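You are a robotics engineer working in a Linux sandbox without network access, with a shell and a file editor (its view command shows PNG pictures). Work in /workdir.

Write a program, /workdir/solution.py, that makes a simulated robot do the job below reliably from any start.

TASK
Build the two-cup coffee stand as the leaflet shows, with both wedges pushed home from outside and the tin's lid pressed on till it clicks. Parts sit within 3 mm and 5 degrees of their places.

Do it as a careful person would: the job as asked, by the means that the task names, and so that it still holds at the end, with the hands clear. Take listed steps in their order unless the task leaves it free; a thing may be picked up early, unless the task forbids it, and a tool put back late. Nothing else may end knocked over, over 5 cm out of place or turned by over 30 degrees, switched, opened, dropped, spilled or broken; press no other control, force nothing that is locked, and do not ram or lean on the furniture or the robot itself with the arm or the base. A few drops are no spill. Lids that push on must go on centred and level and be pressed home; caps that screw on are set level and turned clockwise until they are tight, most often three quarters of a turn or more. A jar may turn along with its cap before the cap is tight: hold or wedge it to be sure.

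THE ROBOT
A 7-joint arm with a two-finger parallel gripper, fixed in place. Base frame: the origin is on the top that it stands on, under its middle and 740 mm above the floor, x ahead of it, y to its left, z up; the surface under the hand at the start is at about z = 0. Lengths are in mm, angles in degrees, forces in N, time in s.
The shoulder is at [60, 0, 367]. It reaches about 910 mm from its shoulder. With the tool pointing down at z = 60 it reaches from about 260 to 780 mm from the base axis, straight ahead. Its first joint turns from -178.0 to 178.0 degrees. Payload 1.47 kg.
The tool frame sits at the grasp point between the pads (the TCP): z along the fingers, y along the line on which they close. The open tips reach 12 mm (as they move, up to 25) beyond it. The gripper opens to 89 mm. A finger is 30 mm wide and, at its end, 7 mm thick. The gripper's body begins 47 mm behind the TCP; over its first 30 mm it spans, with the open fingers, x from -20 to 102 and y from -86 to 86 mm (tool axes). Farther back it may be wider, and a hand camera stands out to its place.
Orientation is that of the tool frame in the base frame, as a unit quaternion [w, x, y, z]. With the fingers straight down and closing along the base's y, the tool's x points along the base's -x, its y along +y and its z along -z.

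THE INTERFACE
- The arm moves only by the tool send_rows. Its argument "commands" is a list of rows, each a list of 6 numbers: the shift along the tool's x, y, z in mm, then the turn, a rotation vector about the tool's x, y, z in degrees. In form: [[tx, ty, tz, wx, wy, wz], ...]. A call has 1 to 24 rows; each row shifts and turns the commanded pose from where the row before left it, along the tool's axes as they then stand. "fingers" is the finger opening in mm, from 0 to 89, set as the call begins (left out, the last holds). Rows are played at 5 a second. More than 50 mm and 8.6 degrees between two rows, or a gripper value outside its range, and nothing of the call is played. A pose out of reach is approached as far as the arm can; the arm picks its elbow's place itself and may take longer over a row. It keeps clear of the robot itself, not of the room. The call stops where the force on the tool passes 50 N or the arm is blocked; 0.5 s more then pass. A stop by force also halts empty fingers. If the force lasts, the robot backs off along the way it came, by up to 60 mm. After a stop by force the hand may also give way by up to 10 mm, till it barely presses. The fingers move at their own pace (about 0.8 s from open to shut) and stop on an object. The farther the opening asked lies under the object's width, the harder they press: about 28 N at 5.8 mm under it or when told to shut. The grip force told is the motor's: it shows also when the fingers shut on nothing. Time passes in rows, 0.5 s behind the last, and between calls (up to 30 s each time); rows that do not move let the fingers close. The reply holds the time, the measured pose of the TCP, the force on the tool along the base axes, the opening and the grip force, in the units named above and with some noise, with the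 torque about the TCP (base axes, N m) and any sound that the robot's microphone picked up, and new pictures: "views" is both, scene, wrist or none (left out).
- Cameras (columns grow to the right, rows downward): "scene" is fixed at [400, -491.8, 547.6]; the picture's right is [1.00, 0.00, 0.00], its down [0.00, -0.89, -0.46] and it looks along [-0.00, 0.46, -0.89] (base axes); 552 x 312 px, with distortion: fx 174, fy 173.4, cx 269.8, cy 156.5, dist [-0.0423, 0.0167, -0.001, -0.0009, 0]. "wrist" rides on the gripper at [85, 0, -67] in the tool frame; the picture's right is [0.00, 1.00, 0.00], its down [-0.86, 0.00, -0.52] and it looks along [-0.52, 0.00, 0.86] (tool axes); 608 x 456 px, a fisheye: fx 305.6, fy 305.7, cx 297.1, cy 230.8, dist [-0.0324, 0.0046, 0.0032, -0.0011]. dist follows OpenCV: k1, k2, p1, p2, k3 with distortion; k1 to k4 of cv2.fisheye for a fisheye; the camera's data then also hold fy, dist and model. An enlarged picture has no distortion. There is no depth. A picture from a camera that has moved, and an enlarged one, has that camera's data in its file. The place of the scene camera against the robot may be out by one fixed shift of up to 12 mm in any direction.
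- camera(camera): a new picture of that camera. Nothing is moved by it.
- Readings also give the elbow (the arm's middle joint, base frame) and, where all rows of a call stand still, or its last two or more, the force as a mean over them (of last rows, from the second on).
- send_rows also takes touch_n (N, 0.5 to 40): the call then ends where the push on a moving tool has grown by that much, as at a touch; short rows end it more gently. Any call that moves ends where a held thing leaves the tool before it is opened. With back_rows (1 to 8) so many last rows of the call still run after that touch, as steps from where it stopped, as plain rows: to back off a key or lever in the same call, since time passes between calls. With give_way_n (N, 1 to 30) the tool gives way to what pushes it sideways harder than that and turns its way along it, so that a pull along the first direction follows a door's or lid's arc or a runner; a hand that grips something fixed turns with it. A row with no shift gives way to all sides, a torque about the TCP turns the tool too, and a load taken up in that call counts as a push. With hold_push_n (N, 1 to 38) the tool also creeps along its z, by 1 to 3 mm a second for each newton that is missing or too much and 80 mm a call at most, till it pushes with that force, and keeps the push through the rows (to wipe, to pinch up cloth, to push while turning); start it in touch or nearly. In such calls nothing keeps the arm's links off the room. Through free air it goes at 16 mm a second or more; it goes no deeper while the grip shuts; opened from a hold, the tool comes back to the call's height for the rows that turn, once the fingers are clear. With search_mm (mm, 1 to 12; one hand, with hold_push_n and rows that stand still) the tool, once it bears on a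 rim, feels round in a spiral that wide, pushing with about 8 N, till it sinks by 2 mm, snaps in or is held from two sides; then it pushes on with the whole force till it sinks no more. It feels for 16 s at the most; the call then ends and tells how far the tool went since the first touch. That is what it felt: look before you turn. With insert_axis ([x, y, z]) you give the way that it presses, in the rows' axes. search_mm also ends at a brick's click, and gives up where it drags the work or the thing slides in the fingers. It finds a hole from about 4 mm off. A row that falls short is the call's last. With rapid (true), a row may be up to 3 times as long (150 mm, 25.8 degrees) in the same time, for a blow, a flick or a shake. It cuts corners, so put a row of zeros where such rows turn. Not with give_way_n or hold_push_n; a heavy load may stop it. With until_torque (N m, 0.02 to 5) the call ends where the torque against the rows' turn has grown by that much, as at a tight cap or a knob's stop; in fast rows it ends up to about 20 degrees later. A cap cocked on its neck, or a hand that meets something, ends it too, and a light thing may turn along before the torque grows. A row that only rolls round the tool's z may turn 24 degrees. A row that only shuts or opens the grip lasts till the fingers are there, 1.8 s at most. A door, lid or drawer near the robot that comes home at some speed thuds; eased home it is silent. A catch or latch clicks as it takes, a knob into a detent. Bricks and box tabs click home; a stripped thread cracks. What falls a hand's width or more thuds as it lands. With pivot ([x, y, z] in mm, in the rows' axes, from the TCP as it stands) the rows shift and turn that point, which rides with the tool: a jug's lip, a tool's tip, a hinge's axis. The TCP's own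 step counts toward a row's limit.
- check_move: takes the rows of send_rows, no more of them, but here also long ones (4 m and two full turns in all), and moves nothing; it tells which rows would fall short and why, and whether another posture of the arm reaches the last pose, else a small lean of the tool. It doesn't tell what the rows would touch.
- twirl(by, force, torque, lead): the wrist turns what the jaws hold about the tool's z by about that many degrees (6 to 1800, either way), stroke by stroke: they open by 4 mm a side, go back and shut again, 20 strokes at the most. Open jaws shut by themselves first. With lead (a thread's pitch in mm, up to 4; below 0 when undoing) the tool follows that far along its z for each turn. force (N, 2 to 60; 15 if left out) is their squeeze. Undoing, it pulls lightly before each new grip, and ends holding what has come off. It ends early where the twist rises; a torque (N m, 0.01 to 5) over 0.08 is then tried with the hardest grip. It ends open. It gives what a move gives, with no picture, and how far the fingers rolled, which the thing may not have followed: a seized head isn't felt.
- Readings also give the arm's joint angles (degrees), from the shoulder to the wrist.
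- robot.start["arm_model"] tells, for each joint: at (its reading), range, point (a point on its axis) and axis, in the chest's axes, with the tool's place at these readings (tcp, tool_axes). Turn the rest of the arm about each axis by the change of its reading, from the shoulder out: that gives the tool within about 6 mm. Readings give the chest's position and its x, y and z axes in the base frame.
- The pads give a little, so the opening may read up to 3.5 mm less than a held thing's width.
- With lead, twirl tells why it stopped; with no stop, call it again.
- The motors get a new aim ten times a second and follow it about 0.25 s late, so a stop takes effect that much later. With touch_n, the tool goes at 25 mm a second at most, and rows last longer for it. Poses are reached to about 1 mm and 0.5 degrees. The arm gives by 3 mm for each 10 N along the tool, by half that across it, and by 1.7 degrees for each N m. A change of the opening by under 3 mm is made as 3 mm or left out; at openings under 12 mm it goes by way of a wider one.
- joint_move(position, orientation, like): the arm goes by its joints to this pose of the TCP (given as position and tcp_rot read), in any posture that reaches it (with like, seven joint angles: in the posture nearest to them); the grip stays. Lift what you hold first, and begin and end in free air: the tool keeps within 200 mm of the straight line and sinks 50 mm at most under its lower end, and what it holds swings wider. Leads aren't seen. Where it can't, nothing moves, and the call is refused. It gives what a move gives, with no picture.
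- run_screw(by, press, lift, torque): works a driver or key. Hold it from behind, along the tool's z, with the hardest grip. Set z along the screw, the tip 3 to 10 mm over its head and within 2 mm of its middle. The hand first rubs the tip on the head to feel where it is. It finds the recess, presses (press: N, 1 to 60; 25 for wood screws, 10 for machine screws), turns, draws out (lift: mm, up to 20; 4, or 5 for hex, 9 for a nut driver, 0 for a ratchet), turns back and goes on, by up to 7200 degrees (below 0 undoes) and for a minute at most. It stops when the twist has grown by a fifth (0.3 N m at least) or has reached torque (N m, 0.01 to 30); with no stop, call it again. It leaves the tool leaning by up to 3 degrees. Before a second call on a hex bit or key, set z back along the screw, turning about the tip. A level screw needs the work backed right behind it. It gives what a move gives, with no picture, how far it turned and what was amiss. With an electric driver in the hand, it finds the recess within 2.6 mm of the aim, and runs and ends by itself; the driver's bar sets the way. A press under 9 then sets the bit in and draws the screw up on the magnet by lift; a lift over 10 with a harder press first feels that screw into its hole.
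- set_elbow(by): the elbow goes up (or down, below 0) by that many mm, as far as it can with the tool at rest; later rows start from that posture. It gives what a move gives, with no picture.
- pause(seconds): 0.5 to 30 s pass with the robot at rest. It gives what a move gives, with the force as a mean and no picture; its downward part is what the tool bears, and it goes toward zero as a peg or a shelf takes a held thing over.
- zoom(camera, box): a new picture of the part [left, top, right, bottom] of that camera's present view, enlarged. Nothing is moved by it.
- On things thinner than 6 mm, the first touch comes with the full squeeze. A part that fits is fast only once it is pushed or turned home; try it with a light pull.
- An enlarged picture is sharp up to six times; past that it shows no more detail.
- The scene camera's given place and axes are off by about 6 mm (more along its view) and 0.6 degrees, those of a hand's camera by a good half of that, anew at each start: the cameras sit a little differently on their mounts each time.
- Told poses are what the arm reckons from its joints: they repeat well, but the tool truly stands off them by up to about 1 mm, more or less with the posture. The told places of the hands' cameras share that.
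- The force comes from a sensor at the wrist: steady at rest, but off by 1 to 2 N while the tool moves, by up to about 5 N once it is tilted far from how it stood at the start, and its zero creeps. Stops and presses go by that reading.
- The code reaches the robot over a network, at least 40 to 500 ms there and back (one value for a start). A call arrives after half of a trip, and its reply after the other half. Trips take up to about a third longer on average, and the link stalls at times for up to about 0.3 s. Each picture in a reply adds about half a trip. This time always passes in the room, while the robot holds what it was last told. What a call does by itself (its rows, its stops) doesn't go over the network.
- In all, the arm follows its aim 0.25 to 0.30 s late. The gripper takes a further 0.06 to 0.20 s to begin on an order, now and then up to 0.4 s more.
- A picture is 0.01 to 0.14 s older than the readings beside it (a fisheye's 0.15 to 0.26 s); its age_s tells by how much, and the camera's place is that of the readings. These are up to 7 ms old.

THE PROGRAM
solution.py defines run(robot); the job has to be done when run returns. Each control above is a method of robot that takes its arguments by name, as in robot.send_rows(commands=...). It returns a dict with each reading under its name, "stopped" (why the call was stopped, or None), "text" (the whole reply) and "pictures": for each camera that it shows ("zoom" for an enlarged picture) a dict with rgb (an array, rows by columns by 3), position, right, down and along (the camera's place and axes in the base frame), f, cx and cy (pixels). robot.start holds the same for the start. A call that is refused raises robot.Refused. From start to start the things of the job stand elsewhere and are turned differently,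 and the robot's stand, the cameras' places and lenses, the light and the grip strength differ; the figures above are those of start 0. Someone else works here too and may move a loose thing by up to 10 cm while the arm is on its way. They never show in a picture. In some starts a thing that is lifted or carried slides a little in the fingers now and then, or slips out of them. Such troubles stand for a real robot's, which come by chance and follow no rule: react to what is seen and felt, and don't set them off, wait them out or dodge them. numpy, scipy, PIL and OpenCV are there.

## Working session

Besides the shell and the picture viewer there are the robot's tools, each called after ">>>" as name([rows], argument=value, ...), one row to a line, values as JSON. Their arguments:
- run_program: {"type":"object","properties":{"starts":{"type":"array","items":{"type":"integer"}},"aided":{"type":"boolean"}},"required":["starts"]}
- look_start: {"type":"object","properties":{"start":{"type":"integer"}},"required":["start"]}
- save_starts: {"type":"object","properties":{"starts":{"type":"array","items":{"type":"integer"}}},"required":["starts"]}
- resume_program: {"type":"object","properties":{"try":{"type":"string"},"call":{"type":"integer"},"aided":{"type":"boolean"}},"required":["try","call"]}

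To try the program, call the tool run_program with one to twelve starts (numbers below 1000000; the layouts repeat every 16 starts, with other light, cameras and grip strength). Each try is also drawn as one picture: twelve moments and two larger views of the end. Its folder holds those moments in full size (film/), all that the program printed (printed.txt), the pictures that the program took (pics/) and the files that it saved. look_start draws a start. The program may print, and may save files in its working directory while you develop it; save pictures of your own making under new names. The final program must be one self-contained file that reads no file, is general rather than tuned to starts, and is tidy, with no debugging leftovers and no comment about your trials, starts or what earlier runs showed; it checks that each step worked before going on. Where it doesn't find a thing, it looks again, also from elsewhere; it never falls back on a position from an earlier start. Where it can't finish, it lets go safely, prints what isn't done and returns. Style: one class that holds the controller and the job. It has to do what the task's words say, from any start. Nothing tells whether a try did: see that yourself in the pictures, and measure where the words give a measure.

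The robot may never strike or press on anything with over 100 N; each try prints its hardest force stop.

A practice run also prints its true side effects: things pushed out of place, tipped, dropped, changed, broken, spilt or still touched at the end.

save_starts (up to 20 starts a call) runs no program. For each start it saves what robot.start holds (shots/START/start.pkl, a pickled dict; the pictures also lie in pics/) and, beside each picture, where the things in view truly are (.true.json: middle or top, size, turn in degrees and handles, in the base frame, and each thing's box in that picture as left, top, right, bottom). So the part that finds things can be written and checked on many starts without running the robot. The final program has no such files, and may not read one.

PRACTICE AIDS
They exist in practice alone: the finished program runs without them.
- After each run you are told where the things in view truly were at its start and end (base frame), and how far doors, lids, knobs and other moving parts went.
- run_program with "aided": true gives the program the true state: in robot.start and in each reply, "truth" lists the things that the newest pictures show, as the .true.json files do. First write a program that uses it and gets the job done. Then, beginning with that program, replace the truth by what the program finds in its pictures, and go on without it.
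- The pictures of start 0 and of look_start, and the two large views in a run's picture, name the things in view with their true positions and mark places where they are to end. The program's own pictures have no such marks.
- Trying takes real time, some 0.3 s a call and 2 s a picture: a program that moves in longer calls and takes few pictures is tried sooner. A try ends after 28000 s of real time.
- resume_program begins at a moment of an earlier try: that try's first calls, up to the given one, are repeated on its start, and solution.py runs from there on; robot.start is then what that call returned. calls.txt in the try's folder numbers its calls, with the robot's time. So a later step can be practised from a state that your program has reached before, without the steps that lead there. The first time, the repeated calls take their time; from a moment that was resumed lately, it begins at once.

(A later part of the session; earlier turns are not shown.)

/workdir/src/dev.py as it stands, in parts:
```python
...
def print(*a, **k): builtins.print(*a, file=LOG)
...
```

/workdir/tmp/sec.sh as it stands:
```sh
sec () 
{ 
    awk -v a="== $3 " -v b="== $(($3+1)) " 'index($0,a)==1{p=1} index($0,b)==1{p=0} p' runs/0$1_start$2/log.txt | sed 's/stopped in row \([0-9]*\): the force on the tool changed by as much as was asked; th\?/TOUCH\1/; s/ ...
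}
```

View /workdir/tmp/a94.png

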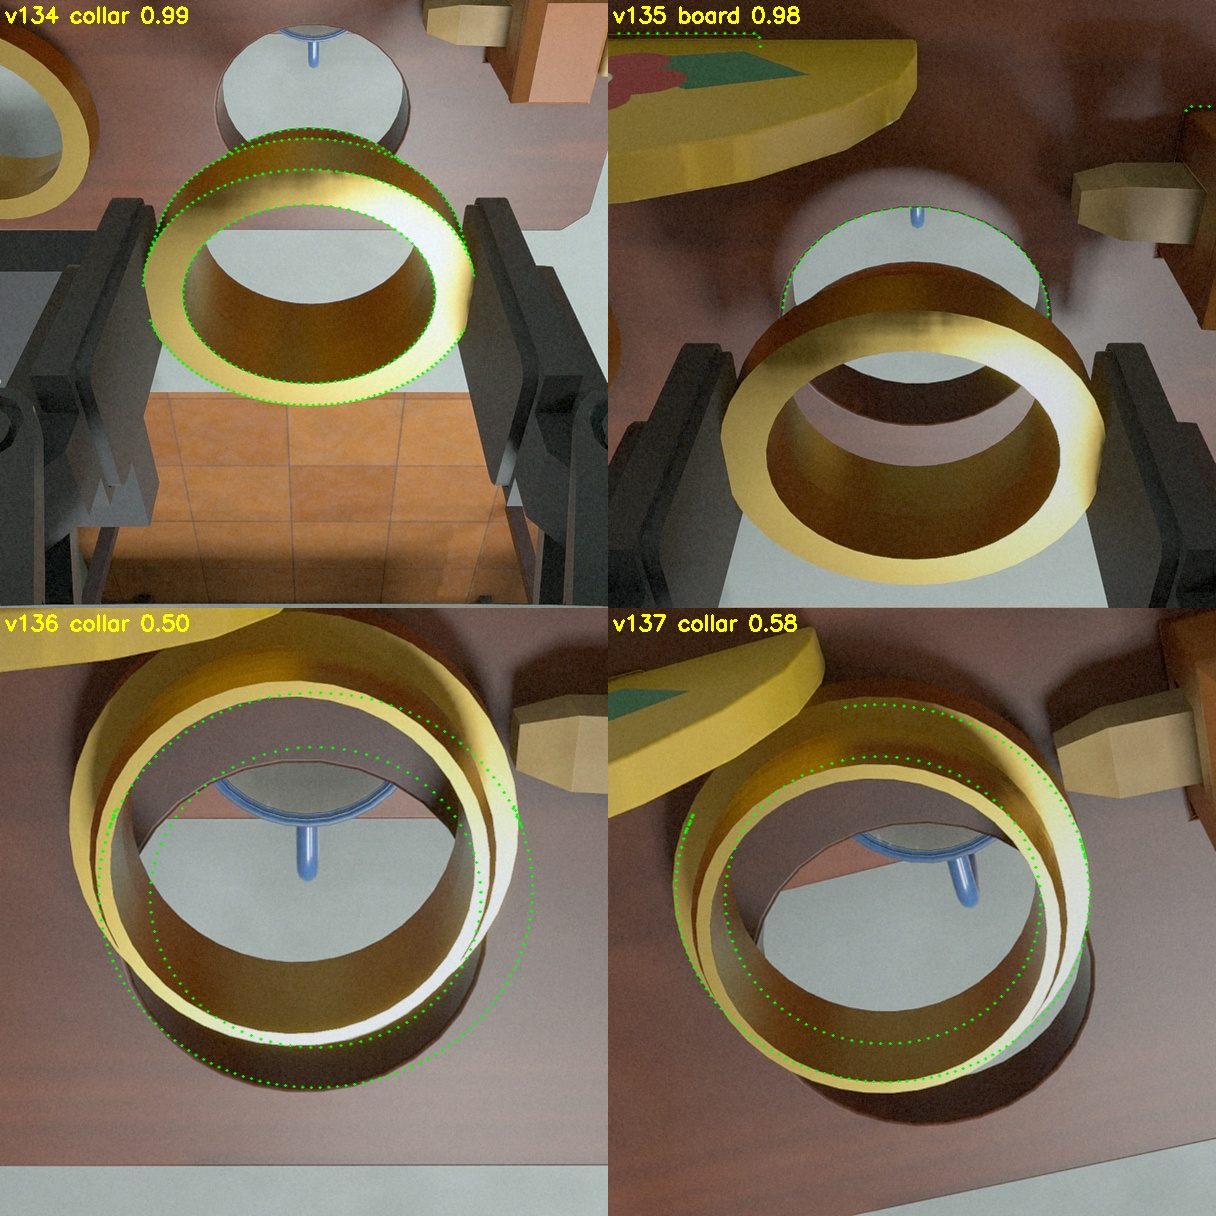

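View /workdir/tmp/a95.png

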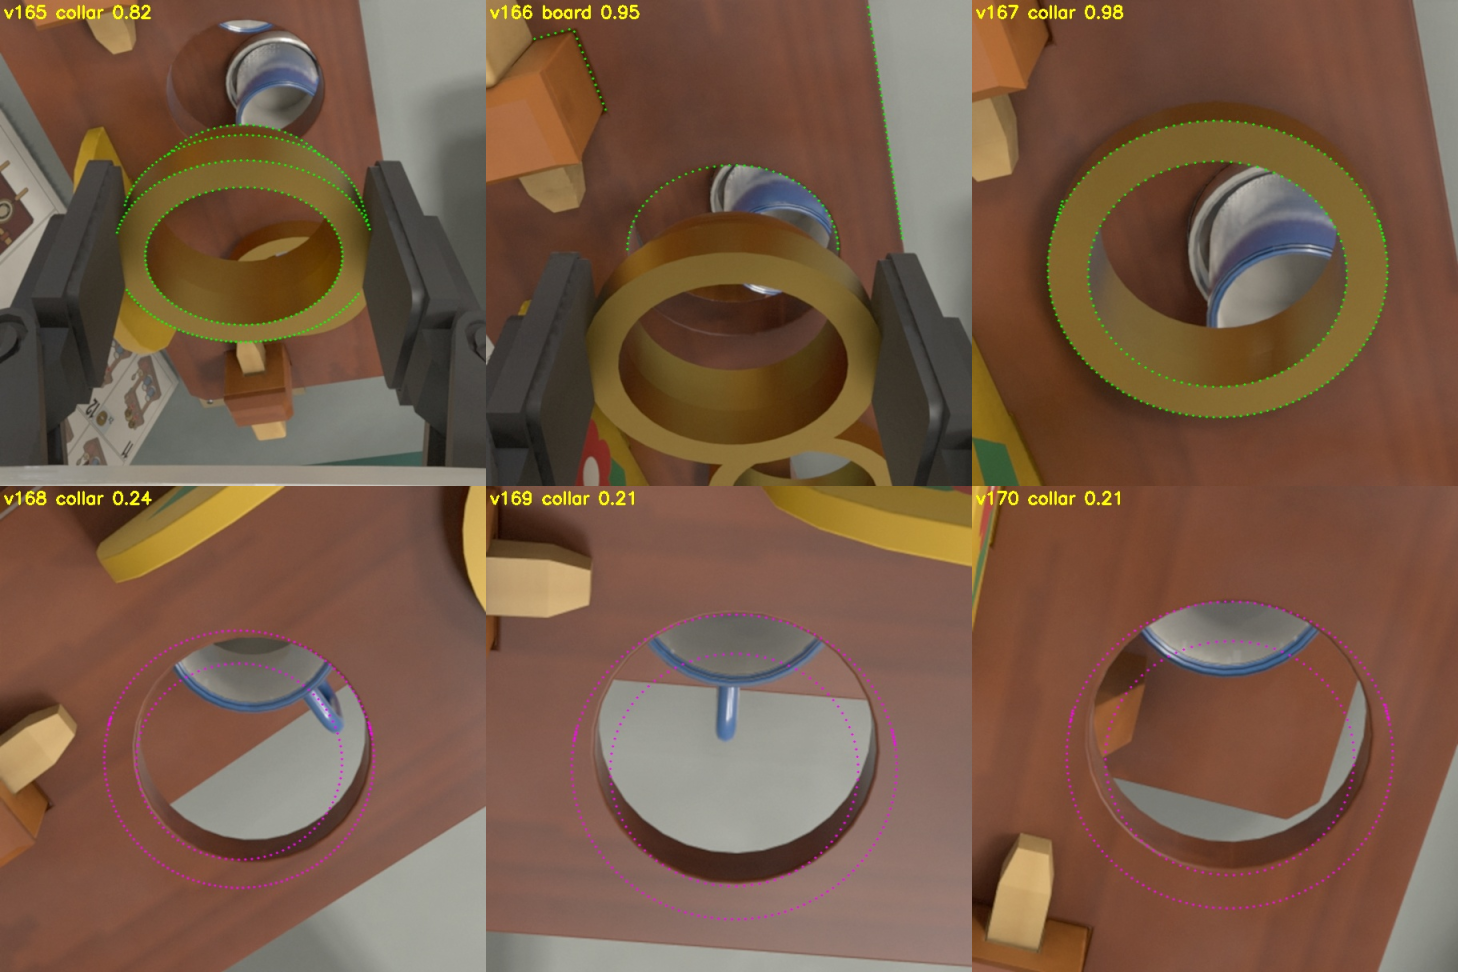

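```bash
cd /workdir; source tmp/sec.sh; sec 77 90 17 120 190 | awk '/TOUCH/{n++; if (n>3) next} !/TOUCH/{n=0} {print}'; sec 77 90 18 220 190 | awk '/TOUCH/{n++; if (n>3) next} !/TOUCH/{n=0} {print}'
```

```text
== 17 sock: call 770 t 1342.8 cpu 100
 v143 collar ok 1.00 at [ 297.7 -171.5 191.2 29.8 -0.2 0. ] d [ 0.5 -0. -0. 0. 0. 0. ] TRUE[-0.7 0.5 -0.7] y t0/0
 grip sock #0 lean 0 yaw 180 spin 0 room 11.0
 v144 sock ok 0.88 at [ 460.6 -543.1 110. -0.2 -0. -0. ] d [ 0.3 0.1 0. 0. -0. 0. ] TRUE[-1.1 1. -0. ] y0 t0/0
 v145 sock ok 0.85 at [ 460.9 -543.2 110. -0.3 -0. -0. ] d [ 0.3 -0.1 -0. -0. 0. -0.1] TRUE[-1.4 1. -0. ] y0 t0/0
 v146 held sock 0.62 0.68 at [ 297.8 -170.7 349.9 -0.4 -0. 0.1] d [-0.1 -1. -0.1 0. 0.1 0. ] TRUE[-1.3 0.5 0.1] y0 t0/0
 v147 collar MISS 0.00 at [ 297.3 -171.7 191.2 29.8 -0.2 0. ] d [0. 0. 0. 0. 0. 0.] TRUE[-0.3 0.7 -0.7] y t0/0
 v147 collar MISS 0.00 at [ 297.3 -171.7 191.2 29.8 -0.2 0. ] d [0. 0. 0. 0. 0. 0.] TRUE[-0.3 0.7 -0.7] y t0/0
 #796 t1391.0 {'touch_n': 4} p[236.6, -171.2, 233.9] F[-0.4, 1.2, 0.6] w11.2/27.8 TOUCH4 
 v148 collar ok 1.00 at [ 298.3 -171.6 191.2 29.8 -0.2 0. ] d [ 0.9 -0.4 -0. 0. 0. 0. ] TRUE[-1.3 0.6 -0.7] y t0/0
 before press [ 0.17 0.29 8.15 -0.2 -0.08 0.12]
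 #800 t1396.0 {'touch_n': 4} p[238.3, -171.1, 233.2] F[-0.5, 1.3, 0.3] w11.2/28.0 TOUCH5 
TROUBLE 800 1396.0 the sock does not go home
 v149 base ok 1.00 at [ 315.7 -249.9 27.8 -0.2 0. -0. ] d [ 0.4 0.3 -0. -0. 0. 0.1]
 v150 held sock 0.23 0.39 at [ 294.4 -170.2 342.9 -0.3 6. -0. ] d [-3. -0.3 0. -0. -0. 5.9] TRUE[-3.1 16. -0.9] y-4 t22/6
 v151 held sock 0.52 0.52 at [ 297.9 -239.5 342.6 -0.2 6.1 -0.3] d [ 0. -0. -0. 0. -0. -0.] TRUE[-3.5 15.6 -1.6] y-4 t22/6
 v152 held sock 0.51 0.51 at [ 298. -170.3 348.8 -0.3 0.1 -0.2] d [-0. 0. -0. -0. 0. -0.] TRUE[-3.4 16.3 -0.8] y-2 t20/0
 v153 collar MISS 0.00 at [ 298.3 -171.6 191.2 29.8 -0.2 0. ] d [ 0. 0. 0. 0. 0. -0.] TRUE[-1.3 1.6 -0.7] y t0/0
 v153 collar MISS 0.00 at [ 298.3 -171.6 191.2 29.8 -0.2 0. ] d [ 0. 0. 0. 0. 0. -0.] TRUE[-1.3 1.6 -0.7] y t0/0
 #824 t1432.6 {'touch_n': 4} p[239.0, -171.5, 318.6] F[-0.2, 0.9, 0.8] w11.7/28.1 TOUCH3 
 #827 t1436.6 {'touch_n': 4} p[239.7, -171.8, 318.6] F[0.0, 1.3, 0.7] w11.7/27.7 TOUCH2 
 #830 t1440.6 {'touch_n': 4} p[239.6, -172.3, 318.3] F[-0.3, 1.2, 1.1] w11.7/27.9 TOUCH3 
TROUBLE 911 1547.5 the sock does not go in
 v154 base ok 0.90 at [ 315.9 -250. 27.8 -0.2 0. -0. ] d [ 0.6 0.2 -0. -0. 0. 0. ]
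 v155 held sock 0.28 0.35 at [ 297.3 -170.5 351.2 -0.4 -0.2 -0.1] d [-0.3 -1.7 0.1 0. -0.1 -0.2] TRUE[-2.9 28.4 4.9] y-4 t37/0
 v156 held sock 0.44 0.44 at [ 281.2 -240.1 350.9 -0.2 -0.4 -0.1] d [-0. 0. 0. 0. -0. -0.] TRUE[-3. 28. 5.3] y-4 t37/0
 v157 held sock 0.43 0.44 at [ 297.7 -170.2 346.8 -0.3 1.6 -0.2] d [-0.3 0.1 0. 0. -0. 1.5] TRUE[-2.1 25.2 3.5] y-5 t33/2
 v158 collar MISS 0.00 at [ 298.3 -171.6 191.2 29.8 -0.2 0. ] d [ 0. 0. 0. 0. 0. -0.] TRUE[-0.3 1.6 -0.7] y t0/0
 v158 collar MISS 0.00 at [ 298.3 -171.6 191.2 29.8 -0.2 0. ] d [ 0. 0. 0. 0. 0. -0.] TRUE[-0.3 1.6 -0.7] y t0/0
 #935 t1586.6 {'touch_n': 4} p[239.2, -171.6, 300.2] F[-0.3, 1.0, 1.2] w11.2/27.6 TOUCH7 
 #938 t1590.4 {'touch_n': 4} p[239.2, -171.9, 300.0] F[-0.5, 1.2, 0.8] w11.2/28.0 TOUCH3 
 #941 t1594.3 {'touch_n': 4} p[239.8, -172.4, 300.1] F[-0.6, 1.3, 0.9] w11.2/27.7 TOUCH2 
TROUBLE 1022 1700.2 the sock does not go in
 v159 base ok 0.94 at [ 315.9 -249.8 27.8 -0.2 0. -0. ] d [ 0.6 0.4 -0. -0. 0. 0.1]
 v160 held sock 0.37 0.37 at [ 297.3 -170.7 349.1 -0.5 -0.1 -0.1] d [-0.2 -0.1 -0.1 0. 0. 0. ] TRUE[-2.9 31.5 8. ] y-6 t43/0
 v161 held sock 0.36 0.36 at [ 282.1 -240.4 349.2 -0.4 0.1 -0.2] d [-0.1 -0. -0. 0. 0. -0. ] TRUE[-3.5 32.3 7.7] y-6 t43/0
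 v162 held sock 0.35 0.35 at [ 297.6 -170.7 348.4 -0.4 0.1 -0.1] d [-0.1 -0. -0. 0. 0. -0. ] TRUE[-3.1 31.6 8.6] y-6 t42/0
 v163 collar MISS 0.00 at [ 298.3 -171.6 191.2 29.8 -0.2 0. ] d [ 0. 0. 0. 0. 0. -0.] TRUE[-0.3 1.6 -0.7] y t0/0
 v163 collar MISS 0.00 at [ 298.3 -171.6 191.2 29.8 -0.2 0. ] d [ 0. 0. 0. 0. 0. -0.] TRUE[-0.3 1.6 -0.7] y t0/0
 #1046 t1740.3 {'touch_n': 4} p[239.8, -171.3, 289.9] F[0.2, 1.0, -0.2] w11.7/28.0 TOUCH11 
 #1049 t1744.2 {'touch_n': 4} p[239.6, -171.3, 289.0] F[-0.1, 1.1, 0.6] w11.7/27.7 TOUCH3 
 #1052 t1748.1 {'touch_n': 4} p[240.2, -171.5, 288.2] F[0.1, 1.2, -0.2] w11.7/27.8 TOUCH3 
== 18 sock: call 1254 t 2095.0 cpu 172
 v187 collar MISS 0.34 at [ 298.2 -258. 191. 59.9 -0.2 -0. ] d [ 4.2 1.1 -0. 0. -0. 0.1] TRUE[-0.2 3. 8.5] y t45/0
FIND AGAIN collar [ 297.06 -262.14 190.97 59.76 -0.18 -0.02] near [ 297.04 -262.17 201.47]
 make_out v[188, 189] collar at [ 297. -262. 201.] 2 -> 0.33 [ 297.7 -258.5 191.3 59.7 -0.3 0. ] TRUE[0.3 3.6 8.2] y t45/0 cpu 1
 make_out v[190, 191] collar at [ 297. -260. 202.] 2 -> 0.34 [ 298. -259.4 191.8 -0.2 0.1 0.3] TRUE[0. 4.4 7.7] y t45/0 cpu 1
 make_out v[193, 194] collar at [ 298. -255. 214.] 49 -> 0.93 [ 299.3 -247.7 202.5 53.5 -40.9 20.3] TRUE[-0.4 -0. 0. ] y t45/45 cpu 16
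FOUND [ 299.26 -247.65 202.52 53.46 -40.87 20.29]
 v195 collar ok 0.98 at [ 299.3 -247.8 202.9 53.4 -41. 20.1] d [ 0.1 -0. 0.4 -0.2 -0.1 0. ] TRUE[-0.4 0.2 -0.3] y t45/45
 SEATED collar [ 13.1 5.1 11.8 16.8 -41.4 1.2] nominal [ 1.99 12.29 11.56] []
 grip collar #39 lean 0 yaw 78 spin None room 1.1
 v196 collar ok 0.91 at [ 299. -247.7 202.9 54.2 -41. 20.1] d [-0.1 0.4 -0. 0.5 0.2 0.5] TRUE[-0.1 0.1 -0.3] y t45/45
 v197 collar ok 0.66 at [ 298.7 -247.6 202.9 54.2 -41. 20.1] d [-0. 0.3 -0.1 0. 0. 0. ] TRUE[ 0.2 -0.1 -0.3] y t45/45
 spot [ 160. -400. 0. -176.66 0. 0. ] 0.5
 v198 held collar 1.00 1.00 at [ 102.8 -418.5 61. -176.8 0.1 0. ] d [ 0.5 -0.5 -0.1 -0. -0. -0. ] TRUE[-0.8 0.5 -0.5] y t1/0
 #1291 t2174.7 {'touch_n': 3} p[147.2, -403.9, 30.1] F[-0.1, 1.2, 0.1] w58.0/27.8 TOUCH5 
FIND AGAIN collar [ 159.55 -399.98 0. -176.66 0. 0. ] near [ 159.55 -399.98 10.5 ]
 make_out v[200, 201] collar at [ 164. -397. 11.] 49 -> 0.95 [ 159.9 -400.5 1.1 -0.1 0.2 -0.3] TRUE[ 0.1 0.4 -0.6] y t0/0 cpu 3
FOUND [ 159.86 -400.45 1.05 -0.12 0.22 -0.32]
 grip collar #104 lean 0 yaw 60 spin 60 room 25.0
 v202 collar ok 0.97 at [ 158.9 -401. 1.1 -0. 0.2 -0.3] d [-1. -0.5 -0. -0. -0. 0.1] TRUE[ 1.1 0.9 -0.6] y t0/0
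 v203 collar ok 0.96 at [ 158.4 -401. 1.1 -0. 0.2 -0.3] d [-0.5 -0.1 -0. -0. -0. 0. ] TRUE[ 1.5 1. -0.6] y t0/0
 v204 held collar 0.99 0.99 at [ 296.9 -261. 248.6 59.7 0. 0.1] d [ 0.2 -0. -0.1 0. 0. 0.2] TRUE[-0.9 1. -1.1] y t0/0
 v205 board ok 0.91 at [ 313.7 -216.8 189.2 -0.3 0.1 0.2] d [ 0.8 -0. 0. 0. -0. -0. ] TRUE[-0.7 1.8 -1.2] y0 t0/0
 #1332 t2243.5 {'touch_n': 4} p[298.3, -262.0, 223.8] F[-0.8, 2.1, 0.3] w59.5/27.5 TOUCH7 
 before press [-0.14 -0.35 4.2 -0.02 -0.01 -0.02]
 #1333 t2245.6 {'touch_n': 10} p[298.2, -261.8, 223.7] F[-0.3, 2.0, -0.2] w59.5/28.4 TOUCH6 
 after press [-0.07 -0.27 4.1 -0.12 0.1 -0.25]
 v206 collar ok 1.00 at [ 297.6 -261.4 191.1 59.8 -0.2 0. ] d [ 0.1 0.5 0. -0.1 -0.1 0. ] TRUE[-0.6 0.5 -0.6] y t0/0
 SEATED collar [ 0.1 0.5 0. -0.1 -0.1 0. ] nominal [ 0.29 -1.33 -0.2 ] []
 grip sock #1 lean -12 yaw 180 spin 0 room 6.9
 v207 sock ok 0.91 at [ 460.5 -628.7 110. -0.2 -0. -0. ] d [ 0.6 0.4 0. 0. -0. 0.1] TRUE[-1. 0.6 -0. ] y0 t0/0
 v208 sock ok 0.85 at [ 460.9 -628.6 110. -0.2 -0. -0. ] d [ 0.3 0.1 -0. -0. 0. -0. ] TRUE[-1.4 0.5 -0. ] y0 t0/0
 v209 held sock 0.79 0.79 at [ 296.9 -261.2 348.4 -0.4 -0.1 0.1] d [-0.2 0.1 -0.1 -0. 0.1 0.1] TRUE[-1.5 2. -0.3] y0 t2/0
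 v210 collar MISS 0.00 at [ 297.6 -261.4 191.1 59.8 -0.2 0. ] d [-0. 0. -0. 0. 0. -0.] TRUE[-0.6 0.5 -0.6] y t0/0
 v210 collar MISS 0.00 at [ 297.6 -261.4 191.1 59.8 -0.2 0. ] d [-0. 0. -0. 0. 0. -0.] TRUE[-0.6 0.5 -0.6] y t0/0
 #1363 t2300.7 {'touch_n': 4} p[237.4, -262.5, 226.3] F[0.5, 1.7, 0.5] w11.2/28.1 TOUCH5 
 v211 collar ok 0.99 at [ 298.7 -261.5 191.1 59.8 -0.2 0. ] d [ 0.5 -0.9 -0. 0. 0. 0. ] TRUE[-1.7 0.5 -0.6] y t0/0
 before press [-0.46 -0. 2.04 -0.11 -0.62 0.02]
 #1367 t2305.8 {'touch_n': 4} p[237.5, -261.1, 226.0] F[-0.1, 1.7, 1.3] w11.2/27.9 TOUCH6 
 after press [ 0.16 -0.04 0.06 -0.12 -0.73 -0.09]
 v212 sock ok 0.91 at [ 298.5 -261.7 211.8 -0.5 0.2 -0.5] d [-0.1 -0.2 -0.3 -0.5 0.2 -0.3] TRUE[-0.9 0.8 -0.8] y1 t0/0
 SEATED sock [-0.1 -0.2 -0.3 -0.5 0.2 -0.3] nominal [ 1.26 -1.57 -0.55] []
```

```bash
cd /workdir; source tmp/sec.sh; sec 77 95 18 120 190 | awk '/TOUCH/{n++; if (n>3) next} !/TOUCH/{n=0} {print}' | head -40; grep -l thud runs/0[4-7]*/log.txt | while read f; do awk -v f=$f '/^== /{s=$2" "$3} /thud/ && !/left the tool/ && !/SEATED/ {print f, s, substr($0,1,60)}' $f; done | grep -E "collar|sock|crest|review" | cut -c1-150
```

```text
== 18 sock: call 1057 t 1920.5 cpu 490
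 v220 collar ok 1.00 at [ 296.6 -259.7 190.3 30. -0.3 0.2] d [ 0.1 0. -0. -0. -0. -0. ] TRUE[ 0.4 -0.2 0.2] y t0/0
 grip sock #0 lean 0 yaw -180 spin 0 room 11.0
 v221 sock ok 0.86 at [ 461.2 -541.7 110. 0.2 -0. 0. ] d [ 1.1 -0.4 -0. 0. 0. 0.1] TRUE[-1.7 -0.2 0. ] y0 t0/0
 v222 sock ok 0.63 at [ 461.2 -541.3 110. 0.4 0. 0. ] d [ 0. 0.4 -0. -0. 0. 0.2] TRUE[-1.7 -0.6 0. ] y0 t0/0
 v223 held sock 0.67 0.67 at [ 296.8 -260.1 349.2 0.3 0. 0.2] d [-0.1 0.2 -0.1 0. 0.1 0.1] TRUE[-1.3 0.1 -0.2] y0 t0/0
 v224 collar ok 1.00 at [ 297.7 -259.6 190.3 30.1 -0.3 0.2] d [ 1.1 -0.4 -0. -0. -0. -0. ] TRUE[-0.6 -0.3 0.2] y t0/0
 #1082 t1963.4 {'touch_n': 4} p[238.2, -260.5, 233.6] F[-0.6, -0.2, 1.7] w11.2/28.0 TOUCH4 
 v225 collar ok 1.00 at [ 297.9 -260. 190.3 30.1 -0.3 0.2] d [ 0. -0.4 0. -0. -0. -0. ] TRUE[-0.9 0. 0.2] y t0/0
 before press [-0.12 -0.15 7.87 0.22 0.07 0.12]
 #1086 t1967.6 {'touch_n': 4} p[237.8, -260.4, 233.1] F[-1.2, -0.6, 1.0] w11.2/28.0 TOUCH5 
TROUBLE 1086 1967.6 the sock does not go home
 v226 base ok 0.93 at [ 314.2 -249.3 27.8 0.1 0. 0. ] d [-0.9 0.9 -0. 0. -0. 0. ]
 v227 held sock 0.36 0.62 at [ 296.6 -260.4 343.9 -0.2 0.3 0.1] d [-0.6 5.3 -0. -0. 0. 0.2] TRUE[-3.9 0.2 2. ] y0 t4/0
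 v228 collar ok 1.00 at [ 298. -260. 190.3 30.1 -0.3 0.2] d [ 0.1 -0. -0. 0. 0. 0. ] TRUE[-1. 0. 0.2] y t0/0
 #1103 t1995.0 {'touch_n': 4} p[238.5, -260.0, 232.4] F[-1.0, -0.3, 1.1] w11.2/28.0 TOUCH5 
 v229 collar ok 1.00 at [ 298.2 -259.9 190.3 30.1 -0.3 0.2] d [ 0.2 -0.1 -0. 0. 0. 0. ] TRUE[-1.2 -0. 0.2] y t0/0
 before press [-0.09 -0.02 3.31 -0.05 -0.45 0.12]
 #1107 t1999.5 {'touch_n': 4} p[239.0, -260.1, 231.7] F[-0.5, -0.9, 1.7] w11.2/28.1 TOUCH6 
 after press [ 0.81 -0.2 0.91 -0.05 -1.02 -0.11]
 v230 sock ok 0.95 at [ 298.2 -260.4 210.6 0. 0.2 0.1] d [ 0. -0.4 -0.7 0.1 0.2 -0.1] TRUE[-0.5 0.4 0.3] y0 t0/0
 SEATED sock [ 0. -0.4 -0.7 0.1 0.2 -0.1] nominal [ 1.05 -0.23 -1.7 ] []
runs/050_start27/log.txt 14 crest:    #1520 t2685.4 send_ {'fingers': 17.9} p[407.0, -52.2, 306
runs/050_start27/log.txt 17 sock:    #1783 t3143.0 send_ {'fingers': 23.2} p[321.0, -360.5, 36
runs/050_start30/log.txt 15 collar:    #853 t1468.3 send_ {'fingers': 70.0} p[194.2, -547.8, 181
runs/050_start40/log.txt 14 crest:    #767 t1173.0 send_ {'fingers': 18.0} p[404.4, -65.7, 293.
runs/051_start49/log.txt 15 collar:    #918 t1499.5 send_ {'fingers': 70.9} p[225.4, -609.7, 115
runs/051_start49/log.txt 17 sock:    #1174 t2077.5 send_ {'fingers': 21.0} p[358.8, -487.1, 45
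runs/051_start50/log.txt 14 crest:    #888 t1834.2 send_ {'fingers': 18.0} p[413.8, -37.0, 313.
runs/051_start50/log.txt 14 crest:    #889 t1836.4 send_ {} p[413.8, -37.1, 313.6] F[0.4, -0.5,
runs/051_start50/log.txt 17 sock:    #1649 t4659.7 send_ {'fingers': 23.3} p[338.3, -399.9, 35
runs/051_start51/log.txt 15 collar:    #979 t1861.8 send_ {'fingers': 70.0} p[249.4, -382.3, 269
runs/051_start53/log.txt 17 sock:    #1432 t2276.8 send_ {'fingers': 23.2} p[337.1, -278.4, 35
runs/068_start85/log.txt 17 sock:    #801 t1169.6 send_ {} p[239.3, -69.8, 227.4] F[1.0, 1.0, 
runs/068_start85/log.txt 18 sock:    #1293 t1741.2 send_ {} p[402.3, -527.9, 200.2] F[1.2, 0.8
runs/070_start71/log.txt 14 crest:    #661 t972.2 send_ {'fingers': 18.1} p[418.0, -25.1, 287.0
runs/071_start74/log.txt 14 crest:    #613 t995.0 send_ {'fingers': 18.0} p[389.7, -106.6, 290.
runs/077_start95/log.txt 16 collar:    #898 t1466.7 send_ {'fingers': 76.0} p[295.0, -265.6, 248
```

```bash
cd /workdir; diff tmp/src_072/d_job.py src/d_job.py | cut -c1-160; grep -n "sock" src/a_geometry.py src/b_vision.py src/b2_colour.py src/c_class.py | cut -c1-200; grep -n -B2 -A16 "^FITS" src/*.py | cut -c1-160
```

```text
157,158c157,158
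<             seen = self.measure(part, self.close_up(part, reach + 6), reach, TURNS.get(part.kind, (0,)))
<             if not (seen or just_found):
---
>             view = self.close_up(part, reach + 6)
>             if not (self.measure(part, view, reach, TURNS.get(part.kind, (0,))) or just_found):
162c162,164
<             if apart(part.shape, part.T, planned) > 6:
---
>             if tilt_of(part.T) > 45:
>                 part.T = settled(part.kind, part.T, [view])
>             if apart(part.shape, part.T, planned) > 6 or tilt_of(inv(planned) @ part.T) > 90:
311,313c313,316
<         """Where a part has to go, measured on what it goes into."""
<         nominal, holder, was = self.base.T @ part.place, self.holder(part.kind, part.place), self.base.T
<         if part.kind in ("rail", "board"):
---
>         """Where a part has to go, measured on what it goes into; a cup, loose in its dish, goes by the base."""
>         nominal, was = self.base.T @ part.place, self.base.T
>         holder = self.base if part.kind == "cup" else self.holder(part.kind, part.place)
>         if part.kind in BLIND:
316c319
<         if not self.measure(holder, view, spread=(1, 1, 0, 0, 0, 0.1), frame=nominal, least=0.4):
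---
>         if not self.measure(holder, view, reach=5, spread=(1, 1, 0, 0, 0, 0.1), frame=nominal, least=0.4):
322,324c325
<         if holder.kind in ROUND:
<             return shifted(nominal, (seat - nominal)[:3, 3] * ([0.5, 0.5, 1] if part.kind in WITH_PLAY else 1))
<         return seat
---
>         return shifted(nominal, (seat - nominal)[:3, 3]) if holder.kind in ROUND else seat
333c334,337
<         """Measures the held part in the fingers and carries it by the pose over to the pose low."""
---
>         """Measures the held part in the fingers and carries it by the pose over to the pose low.
> 
>         What shows poorly against the stand is measured over the bare table, and then only checked for a clear slide.
>         """
341c345,348
<             self.travel(over @ inv(self.held.T))
---
>             measured = self.held.T
>             self.travel(over @ inv(measured))
>             if self.measure_held() < 0.5 or apart(SHAPES[kind], self.held.T, measured) < 4:
>                 self.held.T = measured
345c352
<         """Carries the held part to its seat, feels it in and presses it home."""
---
>         """Carries the held part to its seat, feels it in, centres it if it has play there, and presses it home."""
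353c360,362
<             self.move(shifted(self.aim, [*(seat - part.T)[:2, 3], 1.5]))
---
>             self.move(raised(self.aim, 1.5))
>             seat = self.seat_of(part) @ spin
>             self.move(shifted(self.aim, (seat - part.T)[:3, 3] * [1, 1, 0]), touch=6)
362c371
<         for beside in RAIL_SEARCH if part.kind == "rail" else SEARCH:
---
>         for beside in search_pattern(part.kind, inv(self.held.T)[:3, 1]):
449a459,460
>         elif part.kind == "cup":
>             part.seat = self.seat_of(part)
456c467,468
<         return facing and apart(part.shape, part.T, part.seat) < 2.5 * slack and norm(turn) < 3.5 * slack
---
>         near = apart(part.shape, part.T, part.seat) < (2.2 if part.kind == "cup" else 2.5) * slack
>         return facing and near and norm(turn) < 3.5 * slack
477c489,492
<         """Backs away after a trouble, and looks for the part if it is no longer in the hand."""
---
>         """Backs away after a trouble, and looks for the part if it is no longer in the hand.
> 
>         The base is seen from afar here, so a small shift counts only where no closer look will follow.
>         """
485,486c500,501
<         was = self.base.T
<         if self.confirm(self.base) and norm((self.base.T - was)[:3, 3]) + abs(yaw_of(inv(was) @ self.base.T)) > 1.5:
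---
>         was, least = self.base.T, 1.5 if self.held and part.kind in BLIND else 4.5
>         if self.confirm(self.base) and norm((self.base.T - was)[:3, 3]) + abs(yaw_of(inv(was) @ self.base.T)) > least:
575c590
<                 if to_do[0][0] == "board":
---
>                 if to_do[0][0] in ("tin", "board"):
src/a_geometry.py:268:def sock_shape():
src/a_geometry.py:290:    "sock": sock_shape(),
src/a_geometry.py:292:    "sock rack": solid([box(-34, 34, -100, 100, -12, 0), box(-34, 34, -100, -84, -110, -12),
src/a_geometry.py:301:FLAT = ("base", "board", "parts rack", "sock rack")
src/a_geometry.py:305:TURNS = {**dict.fromkeys(ROUND, (0,)), **dict.fromkeys(("cup", "sock"), (0, 4, -4, 8, -8)),
src/a_geometry.py:319:    "full sock rack": [("sock rack", pose()), ("sock", pose(y=-43)), ("sock", pose(y=43))],
src/a_geometry.py:336:    ("sock", pose(-18, 80, 184.5)), ("sock", pose(-18, -10, 184.5)),
src/a_geometry.py:340:HOLDERS = {"cup": "dish", "lid": "tin", "wedge": "upright", "crest": "board", "collar": "board", "sock": "collar"}
src/a_geometry.py:341:WITH_PLAY = ("cup", "sock")
src/a_geometry.py:348:         "sock": (0, 20, -20, 40, -40)}
src/a_geometry.py:349:FRONTED = ("scoop", "sock")
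src/a_geometry.py:365:    "sock": (92, 10, 0, 4, 68),
src/a_geometry.py:447:    "sock": (pinches((-60, 0, 9), 12, (19, 9), (180, 0))
src/b2_colour.py:20:RESTS_AT = {"base": BASE_TOP, "full parts rack": 12, "full sock rack": 110}
src/b2_colour.py:23:           "rail": "green", "board": "red", "wedge": "yellow", "crest": "yellow", "collar": "yellow", "sock": "cream"}
src/b2_colour.py:46:    "full sock rack": [("white", 0.6, discs((23,), 114, SOCK_HOLES)), ("white", -0.6, discs((8, 34), 114, SOCK_HOLES)),
src/a_geometry.py-351-# How a kind goes in: from what height over its seat, below what height nothing can catch it any more, the height of
src/a_geometry.py-352-# its leading end in its own axes, the push that sends it home, and how far the hand may lean then.
src/a_geometry.py:353:FITS = {kind: Record(**dict(zip(("depth", "inside", "lead", "push", "lean"), values))) for kind, values in {
src/a_geometry.py-354-    "dish": (3.5, 1.8, 0, 4, 8),
src/a_geometry.py-355-    "cup": (12, 5, 0, 4, 33),
src/a_geometry.py-356-    "tin": (8, 5, 0, 8, 33),
src/a_geometry.py-357-    "scoop": (18, 14, 0, 6, 68),
src/a_geometry.py-358-    "lid": (6, 4.5, 0, 38, 8),
src/a_geometry.py-359-    "upright": (16, 11, -16, 10, 68),
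src/a_geometry.py-360-    "rail": (48, 15, 10, 10, 100),
src/a_geometry.py-361-    "board": (42, 30, 0, 10, 8),
src/a_geometry.py-362-    "wedge": (2, 0, 0, 3, 8),
src/a_geometry.py-363-    "crest": (12, 8, -12, 10, 68),
src/a_geometry.py-364-    "collar": (12, 2.5, 0, 10, 8),
src/a_geometry.py-365-    "sock": (92, 10, 0, 4, 68),
src/a_geometry.py-366-}.items()}
src/a_geometry.py-367-
src/a_geometry.py-368-
src/a_geometry.py-369-def search_pattern(kind, closing):
```

```bash
cd /workdir; for f in runs/0[5-7]*/log.txt; do awk -v f=$f '/^== /{s=$3} s=="sock:" && /before press/ {b=$0} s=="sock:" && (/after press/||/not go home/) {print f, b, $0}' $f; done | sed 's/runs\///; s/\/log.txt//; s/  */ /g' | awk '{print}' | cut -c1-140 | python -c "
import sys,re
for l in sys.stdin:
    m=re.findall(r'\[([^\]]*)\]',l)
    z=[float(x.split()[2]) for x in m if len(x.split())>=3]
    if z[0]>3.5 or 'home' in l: print(l.strip())
    else: print(z[0],end=' ')
"; source tmp/sec.sh; sec 77 90 17 400 190 | awk '/TOUCH/{n++; if (n>1) next} !/TOUCH/{n=0} {print}' | tail -52
```

```text
0.97 1.29 0.95 0.97 0.72 051_start49 before press [ 0.23 0.17 17.75 -0.1 0.08 -0.24] after press [ 0.08 0.69 16.53 -0.28 0.05 -0.18]
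0.25 051_start49 before press [-0.17 0.61 4.02 -0.09 0.03 -0.28] after press [-0.39 0.65 3.81 -0.09 0.29 -0.29]
0.24 0.9 1.77 051_start51 before press [ 0.42 -0.02 14.72 0.08 -0.1 -0.17] after press [ 0.12 -0.12 13.62 0.08 -0.1 -0.17]
1.0 0.11 0.8 1.94 0.0 -1.95 0.48 1.17 0.35 0.2 0.17 0.5 1.57 0.94 0.08 068_start75 before press [ 0.22 -0.78 4.31 0.17 -0.22 0.09] after press [ 0.8 -0.79 4.31 0.17 -0.22 0.09]
0.75 0.45 -0.89 0.68 1.1 1.11 0.58 0.36 0.48 0.42 0.12 -0.45 0.1 -0.01 0.52 0.82 2.48 0.68 077_start90 before press [ 0.17 0.29 8.15 -0.2 -0.08 0.12] TROUBLE 800 1396.0 the sock does not go home | t: 1396.0 position: [238.3, -171.1
077_start90 before press [ 0.17 0.29 8.15 -0.2 -0.08 0.12] Trying again, since the sock does not go home.
3.34 1.22 077_start90 before press [-0.14 -0.35 4.2 -0.02 -0.01 -0.02] after press [-0.07 -0.27 4.1 -0.12 0.1 -0.25]
2.04 1.08 0.73 0.52 0.77 0.29 1.26 077_start94 before press [ 0.3 1.6 4.63 0.22 -0.15 0.28] after press [-0.31 0.98 4.53 -0.02 0.08 0.25]
0.69 077_start95 before press [-0.12 -0.15 7.87 0.22 0.07 0.12] TROUBLE 1086 1967.6 the sock does not go home | t: 1967.6 position: [237.8, -260.
077_start95 before press [-0.12 -0.15 7.87 0.22 0.07 0.12] Trying again, since the sock does not go home.
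3.31  v156 held sock 0.44 0.44 at [ 281.2 -240.1 350.9 -0.2 -0.4 -0.1] d [-0. 0. 0. 0. -0. -0.] TRUE[-3. 28. 5.3] y-4 t37/0
 v157 held sock 0.43 0.44 at [ 297.7 -170.2 346.8 -0.3 1.6 -0.2] d [-0.3 0.1 0. 0. -0. 1.5] TRUE[-2.1 25.2 3.5] y-5 t33/2
 v158 collar MISS 0.00 at [ 298.3 -171.6 191.2 29.8 -0.2 0. ] d [ 0. 0. 0. 0. 0. -0.] TRUE[-0.3 1.6 -0.7] y t0/0
 v158 collar MISS 0.00 at [ 298.3 -171.6 191.2 29.8 -0.2 0. ] d [ 0. 0. 0. 0. 0. -0.] TRUE[-0.3 1.6 -0.7] y t0/0
 #935 t1586.6 {'touch_n': 4} p[239.2, -171.6, 300.2] F[-0.3, 1.0, 1.2] w11.2/27.6 TOUCH7 
TROUBLE 1022 1700.2 the sock does not go in
 v159 base ok 0.94 at [ 315.9 -249.8 27.8 -0.2 0. -0. ] d [ 0.6 0.4 -0. -0. 0. 0.1]
 v160 held sock 0.37 0.37 at [ 297.3 -170.7 349.1 -0.5 -0.1 -0.1] d [-0.2 -0.1 -0.1 0. 0. 0. ] TRUE[-2.9 31.5 8. ] y-6 t43/0
 v161 held sock 0.36 0.36 at [ 282.1 -240.4 349.2 -0.4 0.1 -0.2] d [-0.1 -0. -0. 0. 0. -0. ] TRUE[-3.5 32.3 7.7] y-6 t43/0
 v162 held sock 0.35 0.35 at [ 297.6 -170.7 348.4 -0.4 0.1 -0.1] d [-0.1 -0. -0. 0. 0. -0. ] TRUE[-3.1 31.6 8.6] y-6 t42/0
 v163 collar MISS 0.00 at [ 298.3 -171.6 191.2 29.8 -0.2 0. ] d [ 0. 0. 0. 0. 0. -0.] TRUE[-0.3 1.6 -0.7] y t0/0
 v163 collar MISS 0.00 at [ 298.3 -171.6 191.2 29.8 -0.2 0. ] d [ 0. 0. 0. 0. 0. -0.] TRUE[-0.3 1.6 -0.7] y t0/0
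 #1046 t1740.3 {'touch_n': 4} p[239.8, -171.3, 289.9] F[0.2, 1.0, -0.2] w11.7/28.0 TOUCH11 
TROUBLE 1133 1856.1 the sock does not go in
 v164 base ok 0.71 at [ 315.8 -249.8 27.8 -0.2 0. -0. ] d [ 0.5 0.4 -0. 0. 0. 0. ]
 v165 held sock 0.15 0.15 at [ 297.4 -170.1 349.4 -0.4 -0.1 -0.1] d [-0.1 -0. 0. -0. -0. -0. ] TRUE[-2. 44. 29.6] y-21 t69/0
 v166 held sock 0.17 0.17 at [ 283. -240.5 348.9 -0.3 -0.1 -0.1] d [-0.1 -0.1 -0. -0. 0. -0. ] TRUE[-1.6 44.4 29.1] y-21 t69/0
TROUBLE 1146 1877.4 the sock has turned in the fingers
 v167 base ok 0.70 at [ 315.6 -249.6 27.8 -0.3 0. -0. ] d [ 0.2 0.6 0. 0. 0. -0. ]
 spot [ 353.37 -517.12 91. 59.69 0. 0. ] 0.9
 v168 held sock 0.11 0.11 at [ 349.6 -524.3 175.2 59.6 -0.1 -0.1] d [-0.1 -0. -0. 0. 0. -0. ] TRUE[-39.3 21.2 28.8] y-20 t69/0
 grip sock #0 lean 0 yaw -120 spin 0 room 25.0
 v169 sock MISS 0.12 at [ 342.1 -518.3 91. 67.8 -0. -0. ] d [-7. 9.5 -0. -0. -0. 8.1] TRUE[-19.1 25.8 -11. ] y-101 t80/0
FIND AGAIN sock [ 353.81 -517.11 91. 59.69 0. 0. ] near [ 340.43 -539.99 53. ]
 make_out v[170, 171] sock at [ 340. -540. 53.] 1 -> 0.04 [ 352.9 -519.9 91. 59.7 -0.1 0.1] TRUE[-26.6 25.8 -11. ] y-93 t80/0 cpu 0
 make_out v[173, 174] sock at [ 319. -521. 11.] 1430 -> 0.72 [ 352.3 -534.6 24.3 30.4 65.5 65.5] TRUE[0.1 0.5 0.1] y-63 t80/80 cpu 50
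FOUND [ 352.26 -534.56 24.32 30.38 65.52 65.49]
 grip sock #326 lean -12 yaw 13 spin 40 room 14.8
 v175 sock ok 0.77 at [ 352. -533.9 24.3 30.5 65.5 65.5] d [ 0.1 0.4 -0.6 -0.1 0. 0. ] TRUE[ 0.3 -0.1 0.1] y-63 t80/80
 v176 sock ok 0.76 at [ 352.1 -533.8 24.3 30.7 65.5 65.5] d [ 0. 0.1 0. -0.2 0.1 0. ] TRUE[ 0.3 -0. 0.1] y-64 t80/80
 v177 held sock 0.61 0.65 at [ 295.2 -171.2 349.5 40.7 -0.7 0.1] d [ 2.5 -2.1 -0.1 -0. -0. 1. ] TRUE[ 0.7 2.1 -0.2] y-1 t1/1
 v178 collar ok 0.98 at [ 296.6 -170.9 191.2 29.8 -0.2 0. ] d [-1.1 1.4 0. -0. -0. -0. ] TRUE[ 0.4 1. -0.7] y t0/0
 #1209 t2020.2 {'touch_n': 4} p[238.4, -210.1, 231.1] F[-0.1, 1.0, -0.6] w12.0/28.1 TOUCH5 
 v179 collar ok 0.59 at [ 296.5 -170.8 191.2 29.8 -0.2 0. ] d [-0. 0.2 -0. 0. 0. 0. ] TRUE[ 0.5 0.8 -0.7] y t0/0
 before press [ 0.11 -0.26 3.34 -0.15 -0.1 0.11]
 #1213 t2025.2 {'touch_n': 4} p[238.9, -209.1, 229.9] F[-0.3, 0.8, -0.3] w12.0/27.8 TOUCH6 
 after press [ 0.03 -0.28 1.54 -0.07 -0.5 -0.01]
 v180 sock ok 0.75 at [ 296.9 -171.9 211.9 38.4 -0.4 -0.4] d [-0.3 -1. -0.3 -0.4 -0.4 -1.4] TRUE[ 1.5 1.3 -0.7] y0 t0/1
 SEATED sock [-0.3 -1. -0.3 -0.4 -0.4 -1.4] nominal [-0.77 -1.75 -0.39] []
 grip sock #13 lean 0 yaw -142 spin 0 room 7.9
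 v181 sock ok 0.95 at [ 300.2 -170.8 211.9 37.7 -0.4 -0.4] d [ 3.2 -1.2 -0. -0. 0. -0.7] TRUE[-1.6 0. -0.7] y0 t0/1
 v182 sock ok 0.83 at [ 300.3 -170.5 211.9 37.8 -0.4 -0.4] d [ 0.3 0.2 -0. 0. -0. 0.1] TRUE[-1.7 -0.3 -0.7] y0 t0/1
 v183 held sock 0.67 0.67 at [ 297.7 -170.6 348.7 -0.3 0.1 -0.2] d [-0.1 -0.2 -0.2 -0. 0.2 0.2] TRUE[-1.2 0.6 -0.8] y0 t0/0
 v184 collar MISS 0.00 at [ 296.5 -170.8 191.2 29.8 -0.2 0. ] d [0. 0. 0. 0. 0. 0.] TRUE[ 1.5 0.8 -0.7] y t0/0
 v184 collar MISS 0.00 at [ 296.5 -170.8 191.2 29.8 -0.2 0. ] d [0. 0. 0. 0. 0. 0.] TRUE[ 1.5 0.8 -0.7] y t0/0
 #1243 t2079.3 {'touch_n': 4} p[236.2, -170.0, 236.5] F[-0.6, 1.0, 0.9] w11.7/27.7 TOUCH5 
 v185 collar ok 1.00 at [ 298.3 -170.6 191.2 29.8 -0.2 0. ] d [ 1.6 -0.7 -0. 0. 0. 0. ] TRUE[-1.2 0.6 -0.7] y t0/0
 before press [ 0.19 0.02 1.22 -0.13 0.07 -0.15]
 #1247 t2084.2 {'touch_n': 4} p[238.4, -170.0, 236.4] F[-0.3, 1.2, 1.1] w11.7/27.6 TOUCH5 
 after press [ 0.39 0.14 -0.54 -0.02 -0.16 -0.15]
 v186 sock ok 0.75 at [ 298.3 -170.8 211.9 -0.5 -0.2 -0.4] d [ 0.1 -0.1 -0.3 -0.4 -0.2 -0.3] TRUE[-0.9 0.8 -0.9] y1 t0/0
 SEATED sock [ 0.1 -0.1 -0.3 -0.4 -0.2 -0.3] nominal [ 0.62 -0.63 -0.35] []
```

```bash
cd /workdir; sed -n 262,300p src/a_geometry.py; sed -n 444,452p src/a_geometry.py; python sheet.py 77:90 146-148 3 0.7; cp tmp/a.png tmp/a90.png; python sheet.py 77:95 223-225,227-229 3 0.7; python -c "
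import cv2,numpy as np
a=cv2.imread('tmp/a90.png');b=cv2.imread('tmp/a.png');cv2.imwrite('tmp/a.png',np.vstack([a,b]))"; grep -n -A3 "v147 collar" runs/077_start90/log.txt | cut -c1-260 | tail -3;  grep -n "TROUBLE 800" runs/077_start90/log.txt | cut -c1-600; sed -n 790,800p runs/077_start90/calls.txt
```

```text
    section = ring(2.9, 0, sides=12)
    handle = [apply(pose(-27 - 19 * np.sin(a), 0, 33 + 17 * np.cos(a), pitch=90 - np.degrees(a)), section)
              for a in np.linspace(0.1, np.pi - 0.1, 13)]
    return solid([lathe((27.5, 0), (28, 58)), np.vstack(handle)], [ring(24.9, 58)])


def sock_shape():
    handle = np.vstack([ring(r, x, 9, 0, 16) for r, x in ((4, -40), (6, -43), (6, -77), (4, -80))])[:, [2, 1, 0]]
    bag = lathe((21.6, 0), (18.7, -30), (16, -55), (11.3, -77), (4.4, -91), sides=24)
    return solid([lathe((27, 0), (27, 3.4), (24.8, 4.5)), handle, bag], [ring(19.4, 4.5)])


SHAPES = {
    "base": base_shape(),
    "dish": solid([lathe((34, 0), (35, 15))], [ring(31.9, 15)]),
    "cup": cup_shape(),
    "tin": solid([lathe((27, 0), (27, 62))], [ring(23.9, 62)]),
    "scoop": solid([lathe((3.5, 0), (5, 2.5), (5, 81), sides=24),
                    lathe((17, -5), (15, 5), (8, 11), (0.5, 12), sides=32)[:, [2, 1, 0]] + [0, 0, 98]]),
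    "lid": solid([lathe((28, 6), (28, 10.2)), lathe((8, 10.2), (10.1, 26.2), (3, 28), sides=24),
                  lathe((23, 0), (23.5, 6))]),
    "upright": upright_shape(),
    "rail": solid([box(-4, 4, -126, 126, 20, 48), box(-4, 4, -90.5, 90.5, 0, 20), box(-4, 4, 109.5, 126, 0, 20),
                   box(-4, 4, -126, -109.5, 0, 20)]),
    "board": board_shape(),
    "wedge": wedge_shape(),
    "crest": crest_shape(),
    "collar": solid([lathe((30, 12), (30, 21)), lathe((24.7, 0), (26, 12))], [ring(22.9, 21), ring(22.9, 0)[::-1]]),
    "sock": sock_shape(),
    "parts rack": solid([box(-20, 100, -140, 140, -12, 10)], step=5),
    "sock rack": solid([box(-34, 34, -100, 100, -12, 0), box(-34, 34, -100, -84, -110, -12),
                        box(-34, 34, 84, 100, -110, -12)], step=5),
    "robot": solid([box(-142, 150, -142, 232, 62, 112), lathe((70, 112), (70, 430), sides=16) + [60, 0, 0]], step=8),
    "leaflet and wall": solid([prism([(130, -12), (250, 310), (330, 310), (330, -12)], 225) - [0, 80, 0],
                               box(315, 330, -1100, 400, -12, 800)], step=20),
}
FINGERTIPS = fingertips_shape()
WRIST = solid([lathe((35, -62), (62, -30), (62, 30), (35, 62), sides=12)], step=10)
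ROUND = ("dish", "tin", "lid", "collar")
              + pinches((0, 0, 18.5), 86, (4,), (0, 180), 15, (-38, 38, -46, -54))
              + pinches((0, 0, 17.5), 59, (4,), (0, 180), 20, about=pose(roll=90))),
    "collar": pinches((0, 0, 17), 60, (10, 4), AROUND, drop=6),
    "sock": (pinches((-60, 0, 9), 12, (19, 9), (180, 0))
             + pinches((-58, 0, 9), 12, (8,), AROUND, 20, about=pose(pitch=90))
             + pinches((0, 0, 2), 54, (6,), AROUND, 30, drop=18)
             + pinches((0, 0, -66), 30, (12,), AROUND, 90)),
}

319-   #796 t1391.0 send_ {'touch_n': 4} p[236.6, -171.2, 233.9] F[-0.4, 1.2, 0.6] w11.2/27.8 q[-21, -44, -25, 167, -20, 56, -28] stopped in row 4: the force on the tool changed by as much as was asked; th 
320- v148 collar ok 1.00 at [ 298.3 -171.6  191.2   29.8   -0.2    0. ] d [ 0.9 -0.4 -0.   0.   0.   0. ] TRUE[-1.3  0.6 -0.7] y t0/0
321-  before press [ 0.17  0.29  8.15 -0.2  -0.08  0.12]
323:TROUBLE 800 1396.0 the sock does not go home | t: 1396.0 position: [238.3, -171.1, 233.2] tcp_rot: [-0.002, 1.0, -0.002, 0.004] force: [-0.5, 1.3, 0.3] moment: [-0.18, -0.03, 0.0] gripper_width: 11.2 finger_force: 28.0 joint angles: [-20.8, -43.8, -25.4, 166.8, -20.5, 55.6, -27.7] elbow: [-105.1, 39.1, 611.1] joints allow a turn about the tool's
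790 1378.4 s zoom
791 1379.9 s send_rows
792 1381.2 s send_rows
793 1382.5 s send_rows
794 1383.7 s send_rows
795 1389.3 s send_rows
796 1391.0 s send_rows
797 1392.2 s send_rows
798 1392.5 s zoom
799 1394.1 s send_rows
800 1396.0 s send_rows
```

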